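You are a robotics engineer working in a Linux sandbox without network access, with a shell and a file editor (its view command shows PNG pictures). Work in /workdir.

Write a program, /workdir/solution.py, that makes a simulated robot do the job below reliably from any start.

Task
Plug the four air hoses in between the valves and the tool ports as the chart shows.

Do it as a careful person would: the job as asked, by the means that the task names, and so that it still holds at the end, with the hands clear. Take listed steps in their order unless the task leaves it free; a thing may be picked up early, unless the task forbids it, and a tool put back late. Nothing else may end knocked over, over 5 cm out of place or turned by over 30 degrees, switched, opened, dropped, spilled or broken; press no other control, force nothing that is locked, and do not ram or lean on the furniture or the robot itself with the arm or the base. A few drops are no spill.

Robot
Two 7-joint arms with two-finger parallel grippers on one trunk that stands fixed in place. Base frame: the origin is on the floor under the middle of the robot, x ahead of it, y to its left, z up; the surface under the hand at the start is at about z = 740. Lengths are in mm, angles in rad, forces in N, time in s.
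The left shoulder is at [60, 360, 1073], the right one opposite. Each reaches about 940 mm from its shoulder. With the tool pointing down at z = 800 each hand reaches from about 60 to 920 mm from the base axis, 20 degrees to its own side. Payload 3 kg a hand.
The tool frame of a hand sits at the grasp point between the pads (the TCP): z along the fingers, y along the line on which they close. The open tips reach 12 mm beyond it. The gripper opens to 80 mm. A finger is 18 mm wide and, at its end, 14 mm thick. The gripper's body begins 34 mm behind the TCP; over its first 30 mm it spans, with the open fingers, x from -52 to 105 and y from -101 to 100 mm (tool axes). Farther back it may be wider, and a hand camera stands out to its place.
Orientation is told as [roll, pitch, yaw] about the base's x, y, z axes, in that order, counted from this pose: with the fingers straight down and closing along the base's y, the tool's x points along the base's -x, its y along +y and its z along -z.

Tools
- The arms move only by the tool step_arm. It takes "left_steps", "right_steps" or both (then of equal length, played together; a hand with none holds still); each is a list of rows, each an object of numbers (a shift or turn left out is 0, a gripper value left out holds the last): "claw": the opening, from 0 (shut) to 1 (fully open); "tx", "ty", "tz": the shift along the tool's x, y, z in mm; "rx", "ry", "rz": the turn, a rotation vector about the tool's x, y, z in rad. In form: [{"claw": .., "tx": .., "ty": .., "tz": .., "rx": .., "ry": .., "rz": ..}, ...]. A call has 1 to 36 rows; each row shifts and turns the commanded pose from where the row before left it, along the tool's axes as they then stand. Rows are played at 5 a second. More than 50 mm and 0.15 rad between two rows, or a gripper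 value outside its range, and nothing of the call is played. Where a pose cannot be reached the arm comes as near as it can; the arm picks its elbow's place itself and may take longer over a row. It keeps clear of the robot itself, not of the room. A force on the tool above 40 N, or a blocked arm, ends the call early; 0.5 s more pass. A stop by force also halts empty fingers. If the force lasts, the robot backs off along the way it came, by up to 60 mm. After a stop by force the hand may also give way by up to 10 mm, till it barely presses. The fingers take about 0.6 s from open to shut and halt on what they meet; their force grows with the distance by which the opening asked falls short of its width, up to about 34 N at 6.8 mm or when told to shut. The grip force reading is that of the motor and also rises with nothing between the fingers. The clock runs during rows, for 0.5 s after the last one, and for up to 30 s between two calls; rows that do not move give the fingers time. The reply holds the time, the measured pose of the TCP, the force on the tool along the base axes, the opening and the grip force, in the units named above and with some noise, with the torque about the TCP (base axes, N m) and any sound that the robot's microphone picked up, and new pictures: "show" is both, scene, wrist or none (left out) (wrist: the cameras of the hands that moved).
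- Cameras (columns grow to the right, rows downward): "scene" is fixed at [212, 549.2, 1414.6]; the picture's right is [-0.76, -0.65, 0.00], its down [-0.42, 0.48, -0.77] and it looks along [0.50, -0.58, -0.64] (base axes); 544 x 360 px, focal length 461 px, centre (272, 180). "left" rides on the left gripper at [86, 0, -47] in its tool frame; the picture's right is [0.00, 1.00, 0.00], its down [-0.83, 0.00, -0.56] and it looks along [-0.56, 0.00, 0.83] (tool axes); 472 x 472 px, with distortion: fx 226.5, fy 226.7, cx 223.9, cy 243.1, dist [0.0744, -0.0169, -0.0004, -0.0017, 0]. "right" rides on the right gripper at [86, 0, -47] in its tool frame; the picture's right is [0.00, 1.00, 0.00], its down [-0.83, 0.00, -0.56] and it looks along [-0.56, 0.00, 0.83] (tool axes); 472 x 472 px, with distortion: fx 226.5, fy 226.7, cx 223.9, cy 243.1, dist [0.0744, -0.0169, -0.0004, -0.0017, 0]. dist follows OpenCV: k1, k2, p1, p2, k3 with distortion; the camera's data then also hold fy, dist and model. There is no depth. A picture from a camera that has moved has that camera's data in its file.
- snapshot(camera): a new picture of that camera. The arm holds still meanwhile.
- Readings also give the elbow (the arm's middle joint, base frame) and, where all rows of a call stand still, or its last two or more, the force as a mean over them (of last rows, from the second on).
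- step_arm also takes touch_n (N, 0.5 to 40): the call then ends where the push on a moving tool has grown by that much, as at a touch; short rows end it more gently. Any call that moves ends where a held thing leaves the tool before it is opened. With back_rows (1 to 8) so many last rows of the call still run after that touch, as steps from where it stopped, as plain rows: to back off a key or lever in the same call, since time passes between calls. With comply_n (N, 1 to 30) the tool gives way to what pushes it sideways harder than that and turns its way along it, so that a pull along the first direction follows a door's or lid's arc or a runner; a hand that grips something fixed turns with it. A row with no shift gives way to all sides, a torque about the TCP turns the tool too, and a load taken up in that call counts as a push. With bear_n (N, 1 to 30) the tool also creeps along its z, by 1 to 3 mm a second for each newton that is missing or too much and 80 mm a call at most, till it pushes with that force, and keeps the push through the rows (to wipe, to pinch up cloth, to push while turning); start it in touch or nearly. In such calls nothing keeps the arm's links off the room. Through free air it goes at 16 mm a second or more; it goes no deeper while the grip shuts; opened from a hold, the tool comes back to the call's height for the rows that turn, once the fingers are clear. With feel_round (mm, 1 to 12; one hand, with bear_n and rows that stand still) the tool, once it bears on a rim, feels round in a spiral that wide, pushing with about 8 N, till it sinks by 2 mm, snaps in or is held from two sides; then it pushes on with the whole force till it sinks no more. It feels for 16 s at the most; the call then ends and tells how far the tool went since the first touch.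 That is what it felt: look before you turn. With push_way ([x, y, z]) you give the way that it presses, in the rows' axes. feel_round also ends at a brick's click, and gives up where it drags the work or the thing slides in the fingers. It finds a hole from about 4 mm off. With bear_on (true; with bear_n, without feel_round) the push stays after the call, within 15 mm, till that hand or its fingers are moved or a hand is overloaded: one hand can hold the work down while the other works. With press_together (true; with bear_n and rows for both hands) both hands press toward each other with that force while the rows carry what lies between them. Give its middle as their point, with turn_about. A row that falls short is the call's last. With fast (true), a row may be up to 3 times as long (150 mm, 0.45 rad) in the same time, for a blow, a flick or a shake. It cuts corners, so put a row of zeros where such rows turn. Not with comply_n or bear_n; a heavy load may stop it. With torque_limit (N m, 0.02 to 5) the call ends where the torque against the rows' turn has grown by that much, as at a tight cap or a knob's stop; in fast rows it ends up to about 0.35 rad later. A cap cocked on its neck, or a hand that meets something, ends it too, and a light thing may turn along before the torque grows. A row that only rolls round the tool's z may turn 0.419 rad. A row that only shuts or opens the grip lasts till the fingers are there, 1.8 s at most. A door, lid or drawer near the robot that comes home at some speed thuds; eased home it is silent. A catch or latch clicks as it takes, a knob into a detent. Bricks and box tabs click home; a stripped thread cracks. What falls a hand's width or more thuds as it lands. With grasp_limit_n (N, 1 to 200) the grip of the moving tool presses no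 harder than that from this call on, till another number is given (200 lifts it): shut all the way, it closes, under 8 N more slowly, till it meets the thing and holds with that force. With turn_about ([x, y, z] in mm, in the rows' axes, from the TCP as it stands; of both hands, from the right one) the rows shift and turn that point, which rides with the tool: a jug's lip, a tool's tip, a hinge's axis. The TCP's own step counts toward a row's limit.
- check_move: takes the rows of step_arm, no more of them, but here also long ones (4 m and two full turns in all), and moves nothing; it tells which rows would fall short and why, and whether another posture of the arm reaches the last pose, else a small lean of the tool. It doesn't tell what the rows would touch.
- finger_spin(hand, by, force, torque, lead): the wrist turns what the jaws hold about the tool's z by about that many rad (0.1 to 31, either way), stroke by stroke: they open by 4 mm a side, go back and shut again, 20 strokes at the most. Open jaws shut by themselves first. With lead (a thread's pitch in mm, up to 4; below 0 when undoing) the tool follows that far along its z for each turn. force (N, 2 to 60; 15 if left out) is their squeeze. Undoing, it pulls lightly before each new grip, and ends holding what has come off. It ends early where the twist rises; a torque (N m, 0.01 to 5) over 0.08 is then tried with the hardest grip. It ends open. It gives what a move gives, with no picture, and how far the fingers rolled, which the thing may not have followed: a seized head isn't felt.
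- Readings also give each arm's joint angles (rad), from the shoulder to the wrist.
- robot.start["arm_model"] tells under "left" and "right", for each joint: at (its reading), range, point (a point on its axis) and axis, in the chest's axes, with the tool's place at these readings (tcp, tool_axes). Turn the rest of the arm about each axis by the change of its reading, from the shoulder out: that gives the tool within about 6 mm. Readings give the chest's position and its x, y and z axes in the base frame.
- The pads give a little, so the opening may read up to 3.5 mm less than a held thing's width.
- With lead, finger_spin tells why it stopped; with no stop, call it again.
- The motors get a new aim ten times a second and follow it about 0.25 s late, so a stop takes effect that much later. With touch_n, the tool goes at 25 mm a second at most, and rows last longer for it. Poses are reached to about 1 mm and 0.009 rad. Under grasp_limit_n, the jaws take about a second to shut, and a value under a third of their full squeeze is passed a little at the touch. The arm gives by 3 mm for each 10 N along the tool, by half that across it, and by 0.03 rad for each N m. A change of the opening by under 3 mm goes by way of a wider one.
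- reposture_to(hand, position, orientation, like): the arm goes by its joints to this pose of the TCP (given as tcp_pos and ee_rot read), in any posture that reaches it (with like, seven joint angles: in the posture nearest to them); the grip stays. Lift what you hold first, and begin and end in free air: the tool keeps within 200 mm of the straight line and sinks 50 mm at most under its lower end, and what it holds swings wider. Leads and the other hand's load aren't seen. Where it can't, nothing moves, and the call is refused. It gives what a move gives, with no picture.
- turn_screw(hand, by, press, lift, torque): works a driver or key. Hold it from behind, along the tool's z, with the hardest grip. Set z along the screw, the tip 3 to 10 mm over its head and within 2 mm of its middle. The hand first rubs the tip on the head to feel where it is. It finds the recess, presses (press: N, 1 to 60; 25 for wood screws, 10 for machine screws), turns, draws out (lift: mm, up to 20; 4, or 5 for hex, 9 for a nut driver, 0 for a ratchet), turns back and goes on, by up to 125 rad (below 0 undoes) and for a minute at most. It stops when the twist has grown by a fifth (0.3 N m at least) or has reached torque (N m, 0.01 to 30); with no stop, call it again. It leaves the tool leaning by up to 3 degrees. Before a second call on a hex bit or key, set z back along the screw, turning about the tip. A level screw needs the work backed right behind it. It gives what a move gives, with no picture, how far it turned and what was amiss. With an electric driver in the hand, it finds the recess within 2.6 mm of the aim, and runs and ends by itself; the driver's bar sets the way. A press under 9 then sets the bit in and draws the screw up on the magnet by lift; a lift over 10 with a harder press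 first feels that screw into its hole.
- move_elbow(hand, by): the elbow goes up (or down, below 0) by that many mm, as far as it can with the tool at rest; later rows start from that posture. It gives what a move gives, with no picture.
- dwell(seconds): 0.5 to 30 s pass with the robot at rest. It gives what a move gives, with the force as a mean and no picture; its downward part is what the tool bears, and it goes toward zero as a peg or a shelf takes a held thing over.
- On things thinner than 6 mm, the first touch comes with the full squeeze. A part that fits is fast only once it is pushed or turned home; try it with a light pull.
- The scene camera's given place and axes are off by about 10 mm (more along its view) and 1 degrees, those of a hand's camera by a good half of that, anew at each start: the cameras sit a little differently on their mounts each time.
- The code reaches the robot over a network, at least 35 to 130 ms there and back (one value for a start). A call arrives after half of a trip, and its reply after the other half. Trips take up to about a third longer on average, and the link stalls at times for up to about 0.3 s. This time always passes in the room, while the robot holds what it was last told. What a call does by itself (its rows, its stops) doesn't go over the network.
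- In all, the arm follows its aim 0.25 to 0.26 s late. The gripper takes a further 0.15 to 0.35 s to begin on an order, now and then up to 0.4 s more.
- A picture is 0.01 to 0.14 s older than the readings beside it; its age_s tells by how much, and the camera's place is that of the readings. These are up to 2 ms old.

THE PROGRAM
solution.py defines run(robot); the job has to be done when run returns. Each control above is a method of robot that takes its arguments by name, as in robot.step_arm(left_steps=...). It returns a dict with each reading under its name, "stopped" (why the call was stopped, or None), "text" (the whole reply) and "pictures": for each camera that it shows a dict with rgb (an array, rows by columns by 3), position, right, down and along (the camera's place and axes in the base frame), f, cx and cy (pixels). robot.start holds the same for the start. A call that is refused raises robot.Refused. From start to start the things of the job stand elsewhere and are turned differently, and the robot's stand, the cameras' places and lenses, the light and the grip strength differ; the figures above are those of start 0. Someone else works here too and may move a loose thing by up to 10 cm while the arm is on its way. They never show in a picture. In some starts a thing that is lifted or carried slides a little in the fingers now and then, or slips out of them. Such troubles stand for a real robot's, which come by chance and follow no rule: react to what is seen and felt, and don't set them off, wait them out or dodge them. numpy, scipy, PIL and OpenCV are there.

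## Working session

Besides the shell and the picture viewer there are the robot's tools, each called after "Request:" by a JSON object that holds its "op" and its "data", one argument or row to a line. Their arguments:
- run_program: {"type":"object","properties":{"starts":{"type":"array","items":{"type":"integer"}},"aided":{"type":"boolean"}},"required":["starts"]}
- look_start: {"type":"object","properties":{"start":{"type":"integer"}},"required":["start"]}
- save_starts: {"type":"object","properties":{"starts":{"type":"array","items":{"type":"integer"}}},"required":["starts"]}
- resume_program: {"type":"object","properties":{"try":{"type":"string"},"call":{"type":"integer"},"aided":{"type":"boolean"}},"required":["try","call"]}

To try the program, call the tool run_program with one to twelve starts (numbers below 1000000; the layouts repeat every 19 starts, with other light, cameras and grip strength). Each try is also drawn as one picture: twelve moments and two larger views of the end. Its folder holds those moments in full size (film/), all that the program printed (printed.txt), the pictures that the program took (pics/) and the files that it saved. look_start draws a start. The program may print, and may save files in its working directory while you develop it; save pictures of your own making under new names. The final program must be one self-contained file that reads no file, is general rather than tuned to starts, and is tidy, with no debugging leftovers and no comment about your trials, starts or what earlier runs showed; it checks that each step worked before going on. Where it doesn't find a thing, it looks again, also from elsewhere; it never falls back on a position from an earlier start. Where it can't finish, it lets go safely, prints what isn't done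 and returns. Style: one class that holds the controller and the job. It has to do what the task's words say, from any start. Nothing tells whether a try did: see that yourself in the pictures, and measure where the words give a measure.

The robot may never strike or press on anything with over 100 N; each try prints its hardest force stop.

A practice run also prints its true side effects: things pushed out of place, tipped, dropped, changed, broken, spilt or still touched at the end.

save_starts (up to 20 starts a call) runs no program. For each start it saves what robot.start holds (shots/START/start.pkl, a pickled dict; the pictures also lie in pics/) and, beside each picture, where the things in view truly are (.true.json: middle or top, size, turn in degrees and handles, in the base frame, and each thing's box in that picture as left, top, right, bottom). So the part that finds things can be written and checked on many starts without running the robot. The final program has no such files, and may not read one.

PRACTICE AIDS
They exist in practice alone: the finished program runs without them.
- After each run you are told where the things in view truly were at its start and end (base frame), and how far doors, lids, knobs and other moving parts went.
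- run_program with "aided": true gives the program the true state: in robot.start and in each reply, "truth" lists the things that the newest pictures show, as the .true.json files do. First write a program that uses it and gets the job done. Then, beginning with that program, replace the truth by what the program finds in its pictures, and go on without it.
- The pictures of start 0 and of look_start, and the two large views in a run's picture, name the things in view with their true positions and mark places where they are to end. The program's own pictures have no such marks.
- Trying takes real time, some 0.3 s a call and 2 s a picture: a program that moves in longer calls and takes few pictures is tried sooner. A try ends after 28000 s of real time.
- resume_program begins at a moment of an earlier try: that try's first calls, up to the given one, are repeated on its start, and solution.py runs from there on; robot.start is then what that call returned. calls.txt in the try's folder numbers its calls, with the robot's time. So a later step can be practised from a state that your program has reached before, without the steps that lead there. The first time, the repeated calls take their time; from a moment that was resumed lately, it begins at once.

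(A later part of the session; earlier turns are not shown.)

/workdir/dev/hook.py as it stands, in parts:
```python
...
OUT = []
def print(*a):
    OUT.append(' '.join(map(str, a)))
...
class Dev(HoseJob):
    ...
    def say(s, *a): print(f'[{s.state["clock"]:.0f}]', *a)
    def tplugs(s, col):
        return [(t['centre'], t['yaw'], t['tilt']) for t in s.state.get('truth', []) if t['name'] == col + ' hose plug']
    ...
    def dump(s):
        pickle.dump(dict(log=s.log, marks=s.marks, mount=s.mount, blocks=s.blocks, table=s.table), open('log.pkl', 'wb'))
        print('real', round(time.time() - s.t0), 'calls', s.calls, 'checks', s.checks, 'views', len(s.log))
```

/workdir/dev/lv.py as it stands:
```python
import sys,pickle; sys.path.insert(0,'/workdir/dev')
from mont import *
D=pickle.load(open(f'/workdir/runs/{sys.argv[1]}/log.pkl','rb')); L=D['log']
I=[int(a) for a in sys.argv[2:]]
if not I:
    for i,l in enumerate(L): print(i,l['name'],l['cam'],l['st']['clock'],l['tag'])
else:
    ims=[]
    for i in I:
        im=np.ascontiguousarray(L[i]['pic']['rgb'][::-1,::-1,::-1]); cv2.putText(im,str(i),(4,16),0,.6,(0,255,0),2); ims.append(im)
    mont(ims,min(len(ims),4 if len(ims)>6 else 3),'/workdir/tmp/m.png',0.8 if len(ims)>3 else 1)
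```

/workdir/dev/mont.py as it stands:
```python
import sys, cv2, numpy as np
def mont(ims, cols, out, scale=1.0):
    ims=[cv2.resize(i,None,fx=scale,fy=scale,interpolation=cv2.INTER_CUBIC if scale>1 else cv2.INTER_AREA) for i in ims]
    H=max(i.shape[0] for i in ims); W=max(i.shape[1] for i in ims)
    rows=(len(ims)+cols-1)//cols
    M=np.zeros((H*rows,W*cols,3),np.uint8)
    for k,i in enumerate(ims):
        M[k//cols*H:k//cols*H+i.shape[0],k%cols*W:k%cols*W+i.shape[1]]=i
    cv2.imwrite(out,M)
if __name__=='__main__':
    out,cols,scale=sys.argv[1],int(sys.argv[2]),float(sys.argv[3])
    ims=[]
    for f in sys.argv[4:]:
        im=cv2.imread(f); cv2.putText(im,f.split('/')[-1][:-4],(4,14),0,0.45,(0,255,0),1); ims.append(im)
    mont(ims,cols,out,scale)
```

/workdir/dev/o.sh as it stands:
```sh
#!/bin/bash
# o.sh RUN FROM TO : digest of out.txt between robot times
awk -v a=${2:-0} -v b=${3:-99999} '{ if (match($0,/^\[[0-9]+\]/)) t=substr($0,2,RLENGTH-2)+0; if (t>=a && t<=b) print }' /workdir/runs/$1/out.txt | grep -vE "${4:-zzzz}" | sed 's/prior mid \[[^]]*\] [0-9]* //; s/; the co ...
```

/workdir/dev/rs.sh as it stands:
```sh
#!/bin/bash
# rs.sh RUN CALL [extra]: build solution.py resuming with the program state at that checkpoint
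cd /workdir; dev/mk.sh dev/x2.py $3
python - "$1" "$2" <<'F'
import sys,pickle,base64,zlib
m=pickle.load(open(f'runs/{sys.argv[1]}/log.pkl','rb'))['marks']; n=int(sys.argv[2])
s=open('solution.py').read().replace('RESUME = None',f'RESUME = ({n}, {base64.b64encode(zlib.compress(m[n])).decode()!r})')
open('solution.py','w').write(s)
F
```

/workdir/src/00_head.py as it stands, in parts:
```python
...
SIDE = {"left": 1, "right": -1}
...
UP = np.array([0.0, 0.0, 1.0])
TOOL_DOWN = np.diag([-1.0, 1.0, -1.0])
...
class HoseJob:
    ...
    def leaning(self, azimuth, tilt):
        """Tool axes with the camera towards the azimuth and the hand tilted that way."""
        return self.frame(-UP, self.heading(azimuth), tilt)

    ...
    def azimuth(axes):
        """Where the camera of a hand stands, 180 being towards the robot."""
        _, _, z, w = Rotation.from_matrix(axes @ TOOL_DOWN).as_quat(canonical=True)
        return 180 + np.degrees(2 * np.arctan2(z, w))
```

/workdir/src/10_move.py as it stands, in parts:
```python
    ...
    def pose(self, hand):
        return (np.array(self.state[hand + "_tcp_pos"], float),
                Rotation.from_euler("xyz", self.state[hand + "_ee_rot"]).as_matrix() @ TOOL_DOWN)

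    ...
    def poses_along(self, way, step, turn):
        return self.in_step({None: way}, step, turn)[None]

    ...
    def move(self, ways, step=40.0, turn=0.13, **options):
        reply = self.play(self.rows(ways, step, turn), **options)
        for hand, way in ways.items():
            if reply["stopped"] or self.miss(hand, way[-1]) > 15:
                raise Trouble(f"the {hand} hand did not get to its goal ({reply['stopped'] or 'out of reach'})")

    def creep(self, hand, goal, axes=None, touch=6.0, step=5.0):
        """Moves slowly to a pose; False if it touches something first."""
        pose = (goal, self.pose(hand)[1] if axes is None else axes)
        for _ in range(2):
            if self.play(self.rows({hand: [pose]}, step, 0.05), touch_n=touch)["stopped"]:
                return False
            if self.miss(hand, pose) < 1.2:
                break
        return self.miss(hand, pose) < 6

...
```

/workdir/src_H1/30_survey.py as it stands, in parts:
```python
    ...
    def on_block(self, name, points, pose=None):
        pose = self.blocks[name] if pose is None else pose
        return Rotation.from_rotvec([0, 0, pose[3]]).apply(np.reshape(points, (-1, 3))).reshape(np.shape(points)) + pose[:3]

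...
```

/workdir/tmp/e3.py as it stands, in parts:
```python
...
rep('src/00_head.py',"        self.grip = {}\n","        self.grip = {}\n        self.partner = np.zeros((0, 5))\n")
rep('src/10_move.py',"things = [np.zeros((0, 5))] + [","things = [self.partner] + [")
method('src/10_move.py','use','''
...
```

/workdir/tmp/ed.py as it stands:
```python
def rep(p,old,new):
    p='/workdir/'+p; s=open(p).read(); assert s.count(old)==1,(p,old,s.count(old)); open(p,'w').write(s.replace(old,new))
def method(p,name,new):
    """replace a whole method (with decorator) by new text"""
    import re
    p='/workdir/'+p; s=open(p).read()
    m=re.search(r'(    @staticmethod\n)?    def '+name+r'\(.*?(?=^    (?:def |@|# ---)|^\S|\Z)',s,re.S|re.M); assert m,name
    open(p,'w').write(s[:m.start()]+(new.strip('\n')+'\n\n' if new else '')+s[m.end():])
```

```bash
cd /workdir; dev/o.sh 027_start3 50 330 'unreach|== ' | cut -c1-150 | head -30; dev/o.sh 027_start3 1170 1420 'unreach|== ' | cut -c1-150;  dev/o.sh 027_start4 570 900 'unreach|== |bear|SEAT' | cut -c1-150; python dev/lv.py 027_start3 9 13 16 19 22 25
```

```text
[59] scan right #9 {'black': [([672, -290], 141, 0.71), ([704, -252], 140, 0.69)], 'blue': [([633, -421], 184, 0.62), ([641, -443], 216, 0.61)]}
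[73] scan left #11 {'red': [([742, 255], 144, 0.64), ([775, 301], 143, 0.48)], 'yellow': [([632, 209], 181, 0.69), ([633, 265], 181, 0.68)]}
[88] scan right #13 {'black': [([704, -251], 140, 0.69), ([673, -289], 139, 0.69)], 'blue': [([633, -421], 184, 0.66), ([641, -443], 216, 0.62)]}
[88] drag blue [ 633. -421.1 749.6] -> [ 610.9 -400.2 748.1] 180 25
[88] take right blue [ 676.4 -417.9 754.8] az 184 tilt 0 w 26 angle 90 behind 40 cost 0.3
[119] scan right #16 {'black': [([671, -293], 136, 0.71), ([709, -259], 133, 0.69)], 'blue': [([615, -409], 196, 0.68), ([615, -386], 156, 0.65)]}
[119] drag black [ 709.4 -259. 747.8] -> [ 635.4 -240.1 748.1] 180 70
[119] take right black [ 711.8 -261.6 752.8] az 133 tilt 0 w 36 angle 90 behind 0 cost 0
[152] scan right #19 {'black': [([625, -278], 169, 0.66), ([634, -239], 174, 0.64)], 'blue': [([614, -385], 182, 0.69), ([625, -407], 223, 0.65)]}
[152] drag black [ 634.1 -239.5 748.3] -> [ 635.4 -240.1 748.1] 180 70
[152] take right black [ 677.4 -244.2 753. ] az 174 tilt 0 w 26 angle 90 behind 40 cost 0
[187] scan right #22 {'black': [([629, -274], 169, 0.65), ([635, -239], 175, 0.65)], 'blue': [([615, -385], 184, 0.69), ([625, -406], 226, 0.65)]}
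[187] drag blue [ 614.6 -385.1 750.8] -> [ 610.8 -360.2 748.1] 180 25
[187] take right blue [ 658. -383.2 758.7] az 184 tilt 12 w 26 angle 90 behind 40 cost 1.4
[218] scan right #25 {'black': [([659, -245], 165, 0.67), ([647, -284], 163, 0.66)], 'blue': [([613, -372], 201, 0.65), ([614, -351], 165, 0.65)]}
[218] drag blue [ 613.5 -350.8 749.5] -> [ 610.7 -320.2 748.1] 200 25
[218] take right blue [ 655.3 -362.2 756. ] az 165 tilt 13 w 26 angle 75 behind 40 cost 0.5
[246] scan right #28 {'black': [([631, -228], 185, 0.66), ([628, -251], 175, 0.6)], 'blue': [([609, -308], 174, 0.71), ([613, -332], 211, 0.69)]}
[246] drag blue [ 613.2 -331.5 750.3] -> [ 610.8 -360.2 748.1] 200 25
[246] take right blue [ 650.3 -308.9 755.4] az 211 tilt 0 w 26 angle 90 behind 40 cost 0
[275] scan right #31 {'black': [([632, -224], 174, 0.65), ([629, -256], 168, 0.61)], 'blue': [([609, -349], 180, 0.66), ([615, -371], 218, 0.65)]}
[275] drag blue [ 609. -349.4 749.7] -> [ 610.7 -320.2 748.1] 180 25
[275] take right blue [ 652.4 -349.2 755.7] az 180 tilt 14 w 26 angle 75 behind 40 cost 0.5
[307] scan right #34 {'black': [([658, -230], 166, 0.66), ([645, -264], 162, 0.64)], 'blue': [([611, -308], 156, 0.65), ([609, -330], 194, 0.65)]}
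[307] drag blue [ 608.9 -329.8 749.3] -> [ 610.8 -360.2 748.1] 200 25
[307] take right blue [ 651.2 -319. 753.1] az 194 tilt 2 w 26 angle 90 behind 40 cost 0.5
Trying again: the blue hose could not be picked up
[1175] scan right #121 {'black': [([717, -318], 113, 0.67), ([794, -293], 103, 0.65)], 'blue': [([607, -281], 142, 0.79), ([616, -257], 161, 0.74)]}
[1175] drag blue [ 607.3 -281.3 749.9] -> [ 610.7 -320.2 748.1] 160 25
[1175] take right blue [ 625.6 -295.8 755.4] az 142 tilt 1 w 26 angle 90 behind 20 cost 0
[1203] scan right #124 {'black': [([734, -327], 118, 0.71), ([796, -295], 111, 0.66)], 'blue': [([627, -263], 166, 0.74), ([611, -320], 159, 0.72)]}
[1203] take right blue [ 614.1 -321.6 755.1] az 159 tilt 40 w 36 angle 48 behind 0 cost 0.2
Trying again: the other end of the blue hose is not in sight
[1248] RECOVER {'left': 80, 'right': 14.5}
[1274] hanging #[131, 132, 133] [ 656.6 -311.2 923.8] 7 23 0.51 [([669, -299, 923], -69, 23), ([716, -403, 1124], 0, 50)]
[1274] take left blue [ 651.8 -299.9 937.2] az 136 tilt 69 w 36 angle 48 behind 0 cost 0
[1289] held #135 w=14.5 fit [ 6.2 0.5 16.4] 49 s=0.37 true mid [ 8.1 -0.2 16.3] tilt 50
[1290] held #136 w=14.6 fit [ 8.3 -1.1 22.5] 46 s=0.42 true mid [ 8.6 0.1 22. ] tilt 24
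[1302] carried left {'left': ('valve', 0), 'right': ('port', 1)} [np.float64(110), np.float64(250)] out 50 gap 86 cost 1.9
[1303] held #137 w=14.5 fit [ 4.1 1.2 17.7] 46 s=0.29 true mid [ 7.6 0.1 16. ] tilt 3
[1304] held #138 w=14.6 fit [11.2 -0.8 19.7] 44 s=0.37 true mid [ 8.9 -0. 22. ] tilt 1
[1304] plug_in left ('valve', 0) 110
[1306] held #139 w=14.6 fit [ 9.8 -0.4 21.3] 45 s=0.37 true mid [ 8.9 -0. 22. ] tilt 1
[1308] left {'touch_n': 4} [649.2 47.6 831.6] F [-0.7, -0.4, 0.2] touch
[1312] left {'bear_n': 5, 'feel_round': 5} [648.6 49.1 825.1] F [1, -0.9, -1.2] sank
[1314] held #140 w=14.6 fit [ 6.9 -0.5 24.2] 48 s=0.37 true mid [ 8.6 -0.4 22.2] tilt 0
[1333] left {'bear_n': 5, 'feel_round': 5} [651.6 35.3 817.6] F [0.1, 0.2, 0.8] sank
[1336] left {'bear_n': 27} [652.4 35.2 815.9] F [-2.3, -5.3, 26.7] 
[1338] left {'bear_n': 4} [652.1 36.2 824.7] F [-0.4, -2.7, -1.3] 
[1341] held #141 w=14.6 fit [13.5 -0.9 16.3] 44 s=0.41 true mid [ 9.8 0.5 19.8] tilt 0
[1350] left {'bear_n': 5, 'feel_round': 5} [649.5 46.5 824. ] F [0.8, 0.4, -1.9] sank
[1353] left {'bear_n': 27} [652.1 40.7 822.9] F [-5.1, -2.2, 26.3] 
[1355] left {'bear_n': 4} [652.1 42.5 827.4] F [-3.7, 0.8, -1.4] 
[1358] held #142 w=14.6 fit [ 9.2 -1.6 20.2] 52 s=0.35 true mid [10. -0.1 19.6] tilt 10
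[1362] left {'bear_n': 5, 'feel_round': 5} [649.8 46.3 824.7] F [0.4, 0.7, 0.8] sank
Trying again: the blue plug did not go into its socket
[1364] RECOVER {'left': 14.8, 'right': 14.5}
[1365] held #143 w=14.5 fit [ 0.1 1.1 18.4] 29 s=0.30 true mid [ 7.9 0.2 15.9] tilt 3
[1366] held #144 w=14.8 fit [10.6 -1.3 18.8] 50 s=0.39 true mid [ 9.5 -0.4 20.1] tilt 4
[1374] carried left {'left': ('valve', 0), 'right': ('port', 1)} [np.float64(110), np.float64(250)] out 50 gap 86 cost 1.9
[1375] held #145 w=14.5 fit [ 2.7 1.1 18.3] 43 s=0.28 true mid [ 7.9 0.2 15.8] tilt 2
[1376] held #146 w=14.8 fit [ 9.4 -0.3 20.4] 51 s=0.41 true mid [ 9.4 -0.1 20.5] tilt 5
[1376] plug_in left ('valve', 0) 110
[1377] held #147 w=14.8 fit [ 8.9 -0.3 20.9] 51 s=0.40 true mid [ 9.4 -0.1 20.5] tilt 5
[1388] left {'bear_n': 5, 'feel_round': 5} [650.4 47.3 822.2] F [1.8, -1.7, 0.4] sank
[1391] left {'bear_n': 27} [649.8 47.9 816.7] F [-5.8, 1.3, 27.1] snap 
[1392] left {'bear_n': 4} [649.8 47.9 818.2] F [-2.3, 2.6, -5.2] 
[1398] SEATED ('valve', 0)
[1411] plug_in right ('port', 1) 250
[1412] held #148 w=14.5 fit [-1. 1.1 21.1] 43 s=0.28 true mid [ 7.5 -0.2 15.7] tilt 3
[1418] right {'bear_n': 5, 'feel_round': 5} [761.8 -17.8 818.6] F [0, -0.8, 1.8] sank
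[1420] right {'bear_n': 27} [761.8 -18.1 812.3] F [-7.1, -1.4, 26.2] snap 
[574] held #61 w=15 fit [ 7.1 0.8 15.3] 50 s=0.35 true mid [ 7.4 -0.1 15.6] tilt 52
[575] held #62 w=15 fit [ 5.4 1. 18.2] 45 s=0.30 true mid [ 6.9 0. 17.4] tilt 20
[586] carried right {'left': ('valve', 3), 'right': ('port', 2)} [np.float64(160), np.float64(250)] out 100 gap 79 cost 2.6
[587] held #63 w=15 fit [10.1 1.4 14.4] 51 s=0.31 true mid [ 7.4 0.2 15.9] tilt 4
[588] held #64 w=15 fit [ 9.5 1.4 15.6] 52 s=0.32 true mid [ 6.8 -0.4 17.2] tilt 1
[588] plug_in right ('port', 2) 250
[590] held #65 w=15 fit [10. 1.4 14.3] 51 s=0.31 true mid [ 7.3 0.2 15.8] tilt 4
[620] plug_in left ('valve', 3) 160
[621] held #66 w=14.9 fit [ 8.4 1.2 16.5] 50 s=0.35 true mid [ 7.5 -0.2 16.4] tilt 4
[653] scan left #67 {'yellow': [([670, 152], 156, 0.73), ([694, 203], 156, 0.68)], 'red': [([595, 178], 183, 0.82), ([594, 234], 182, 0.8)]}
[653] drag yellow [693.9 202.5 749. ] -> [610.4 280.6 748. ] 160 25
[653] take left yellow [733.6 184.9 754.3] az 156 tilt 0 w 26 angle 90 behind 40 cost 4.2
[681] scan left #70 {'yellow': [([598, 164], 184, 0.8), ([613, 286], 156, 0.65)], 'red': [([521, 300], 165, 0.76), ([529, 333], 173, 0.75)]}
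[681] drag yellow [613.2 285.7 750.1] -> [610.3 220.6 748. ] 160 25
[681] take left yellow [616.3 284.3 755.2] az 156 tilt 1 w 36 angle 90 behind 0 cost 6.3
[712] scan left #73 {'yellow': [([587, 163], 165, 0.81), ([603, 219], 163, 0.75)], 'red': [([524, 308], 165, 0.77), ([529, 333], 178, 0.76)]}
[712] take left yellow [606.6 217.7 754.9] az 163 tilt 44 w 36 angle 48 behind 0 cost 1.7
[749] hanging #[76, 77, 78] [679.8 202.7 963.6] 167 23 0.54 [([715, 300, 1124], 178, 50), ([679, 201, 964], -144, 22)]
[749] take right yellow [673.5 192.4 977.3] az 215 tilt 67 w 36 angle 48 behind 0 cost 0
[764] held #80 w=14.6 fit [ 6.2 -0.1 17.9] 51 s=0.38 true mid [ 6.7 -0.5 15.4] tilt 50
[765] held #81 w=15.4 fit [ 6.7 0.9 16.6] 46 s=0.36 true mid [ 9.4 -0.5 14.6] tilt 22
[777] carried left {'left': ('valve', 2), 'right': ('port', 3)} [np.float64(170), np.float64(280)] out 0 gap 69 cost 0.4
[778] held #82 w=15.4 fit [ 6.3 1.2 16.4] 51 s=0.44 true mid [ 6.5 0.3 15.6] tilt 3
[779] held #83 w=15.3 fit [ 8.8 -0.4 14.6] 46 s=0.42 true mid [ 9. -0.1 15. ] tilt 0
[779] plug_in left ('valve', 2) 170
[780] held #84 w=15.4 fit [ 6.2 1.2 16.4] 51 s=0.44 true mid [ 6.5 0.3 15.6] tilt 3
[817] plug_in right ('port', 3) 280
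[818] held #85 w=15.3 fit [ 9.2 -0.4 14.6] 46 s=0.43 true mid [ 8.9 -0.2 14.6] tilt 0
[852] scan left #86 {'red': [([524, 308], 165, 0.77), ([529, 333], 178, 0.74)]}
[852] drag red [528.7 332.9 747.1] -> [610.4 360.6 748. ] 180 25
[852] take left red [552.1 332.3 752.5] az 178 tilt 1 w 26 angle 90 behind 20 cost 0.6
[877] left {} [693.8 269.5 971.4] F [0.5, 0.4, -1.1] thud 
[881] scan left #89 {'red': [([559, 354], 146, 0.77), ([526, 311], 146, 0.76)]}
[881] take left red [561.7 352.1 755. ] az 146 tilt 42 w 36 angle 48 behind 0 cost 0.3
Trying again: the other end of the red hose is not in sight
```

View /workdir/tmp/m.png

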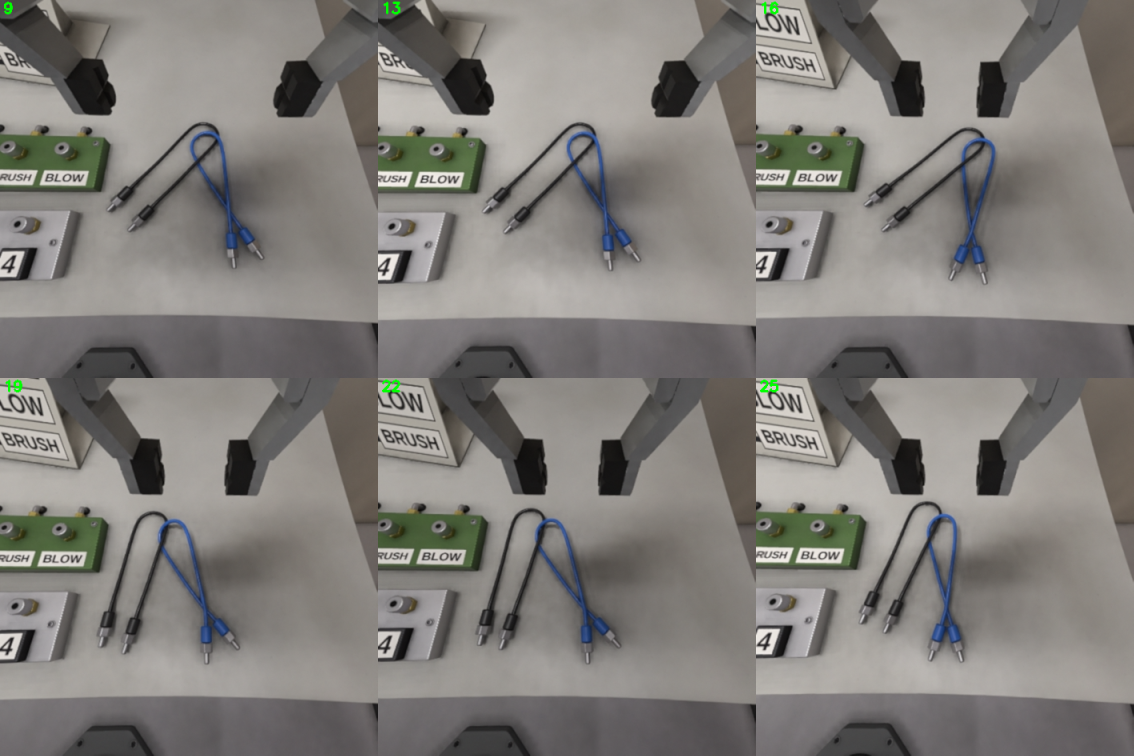

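```bash
cd /workdir; grep "== " runs/027_start4/out.txt | head -4; python - <<'E'
import sys; sys.path.insert(0,'tmp')
from ed import *
rep('src/10_move.py','''    def creep(self''','''    def glide(self, hand, way):
        """Moves with gentle starts, turns and stops, which set a hanging plug swinging least."""
        step = 18.0
        while len(poses := self.poses_along([self.pose(hand), *way], step, step / 180)) > 26:
            step *= 1.1
        kernel = np.convolve(np.ones(5), np.ones(7)) / 35
        track = np.array([[*p, *Rotation.from_matrix(axes @ TOOL_DOWN).as_quat(canonical=True)] for p, axes in poses])
        track = np.array([np.convolve(np.pad(column, 10, "edge"), kernel, "valid") for column in track.T]).T
        self.move({hand: [(row[:3], Rotation.from_quat(row[3:]).as_matrix() @ TOOL_DOWN) for row in track[1:]]}, step=48, turn=0.148)

    def creep(self''')
E
cat > dev/x3.py <<'E'

def run(robot):
    s = Dev(robot); h = 'right'
    def watch(tag, n=8):
        P = []
        for i in range(n):
            s.state.update(robot.snapshot(camera=h)); time.sleep(0.05)
            s.log.append(dict(name=tag, tag=tag, cam=h, pic=s.state['pictures'][h], st={k: x for k, x in s.state.items() if k not in ('pictures', 'arm_model')}))
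            P.append(min(s.tplugs('blue'), key=lambda t: t[0][2])[0])
        s.say(tag, np.mean(P, 0), 'ptp', np.ptp(P, axis=0))
    try:
        p, axes = s.pose(h); goal = s.on_block("port", [-10, SIDE[h] * 345, 400]); final = s.leaning(270, 0)
        s.glide(h, [(p + 20 * UP, axes), (np.r_[goal[0], p[1], goal[2]], s.leaning(s.azimuth(axes), -15))]); watch('lifted')
        s.glide(h, [(goal, final)]); watch('there')
        for k in range(4):
            robot.dwell(seconds=6); watch('later')
        s.move({h: [(goal + [0, 60, 0], final), (goal, final)]}, step=15); watch('kicked')
        for k in range(3):
            robot.dwell(seconds=6); watch('later')
        s.move({h: [(goal + [60, 0, 0], final), (goal, final)]}, step=15); watch('kicked')
        s.glide(h, [(goal - 220 * UP, final)]); watch('down', 5); s.glide(h, [(goal, final)]); watch('up')
    except Exception:
        print(traceback.format_exc()[-300:])
    s.dump(); builtins.print('\n'.join(OUT))
E
N=$(grep -m1 "blue held \['right'\]" runs/027_start4/out.txt | awk '{print $NF}'); echo $N; dev/rs.sh 027_start4 $N dev/x3.py
```

```text
[76] == blue held [] seated 0 call 77
[140] == blue held ['right'] seated 0 call 130
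[174] == blue held ['right'] seated 0 call 154
[214] == blue held ['right'] seated 0 call 181
130
```

```bash
cd /workdir; ls; wc -l src/*
```

```text
dev
pics
runs
shots
solution.py
src
src_H1
src_S
start0
tmp
  119 src/00_head.py
  261 src/10_move.py
   73 src/20_cam.py
  233 src/30_survey.py
  137 src/40_plug.py
  107 src/50_hands.py
  107 src/55_table.py
  121 src/60_plan.py
   52 src/70_job.py
 1210 total
```

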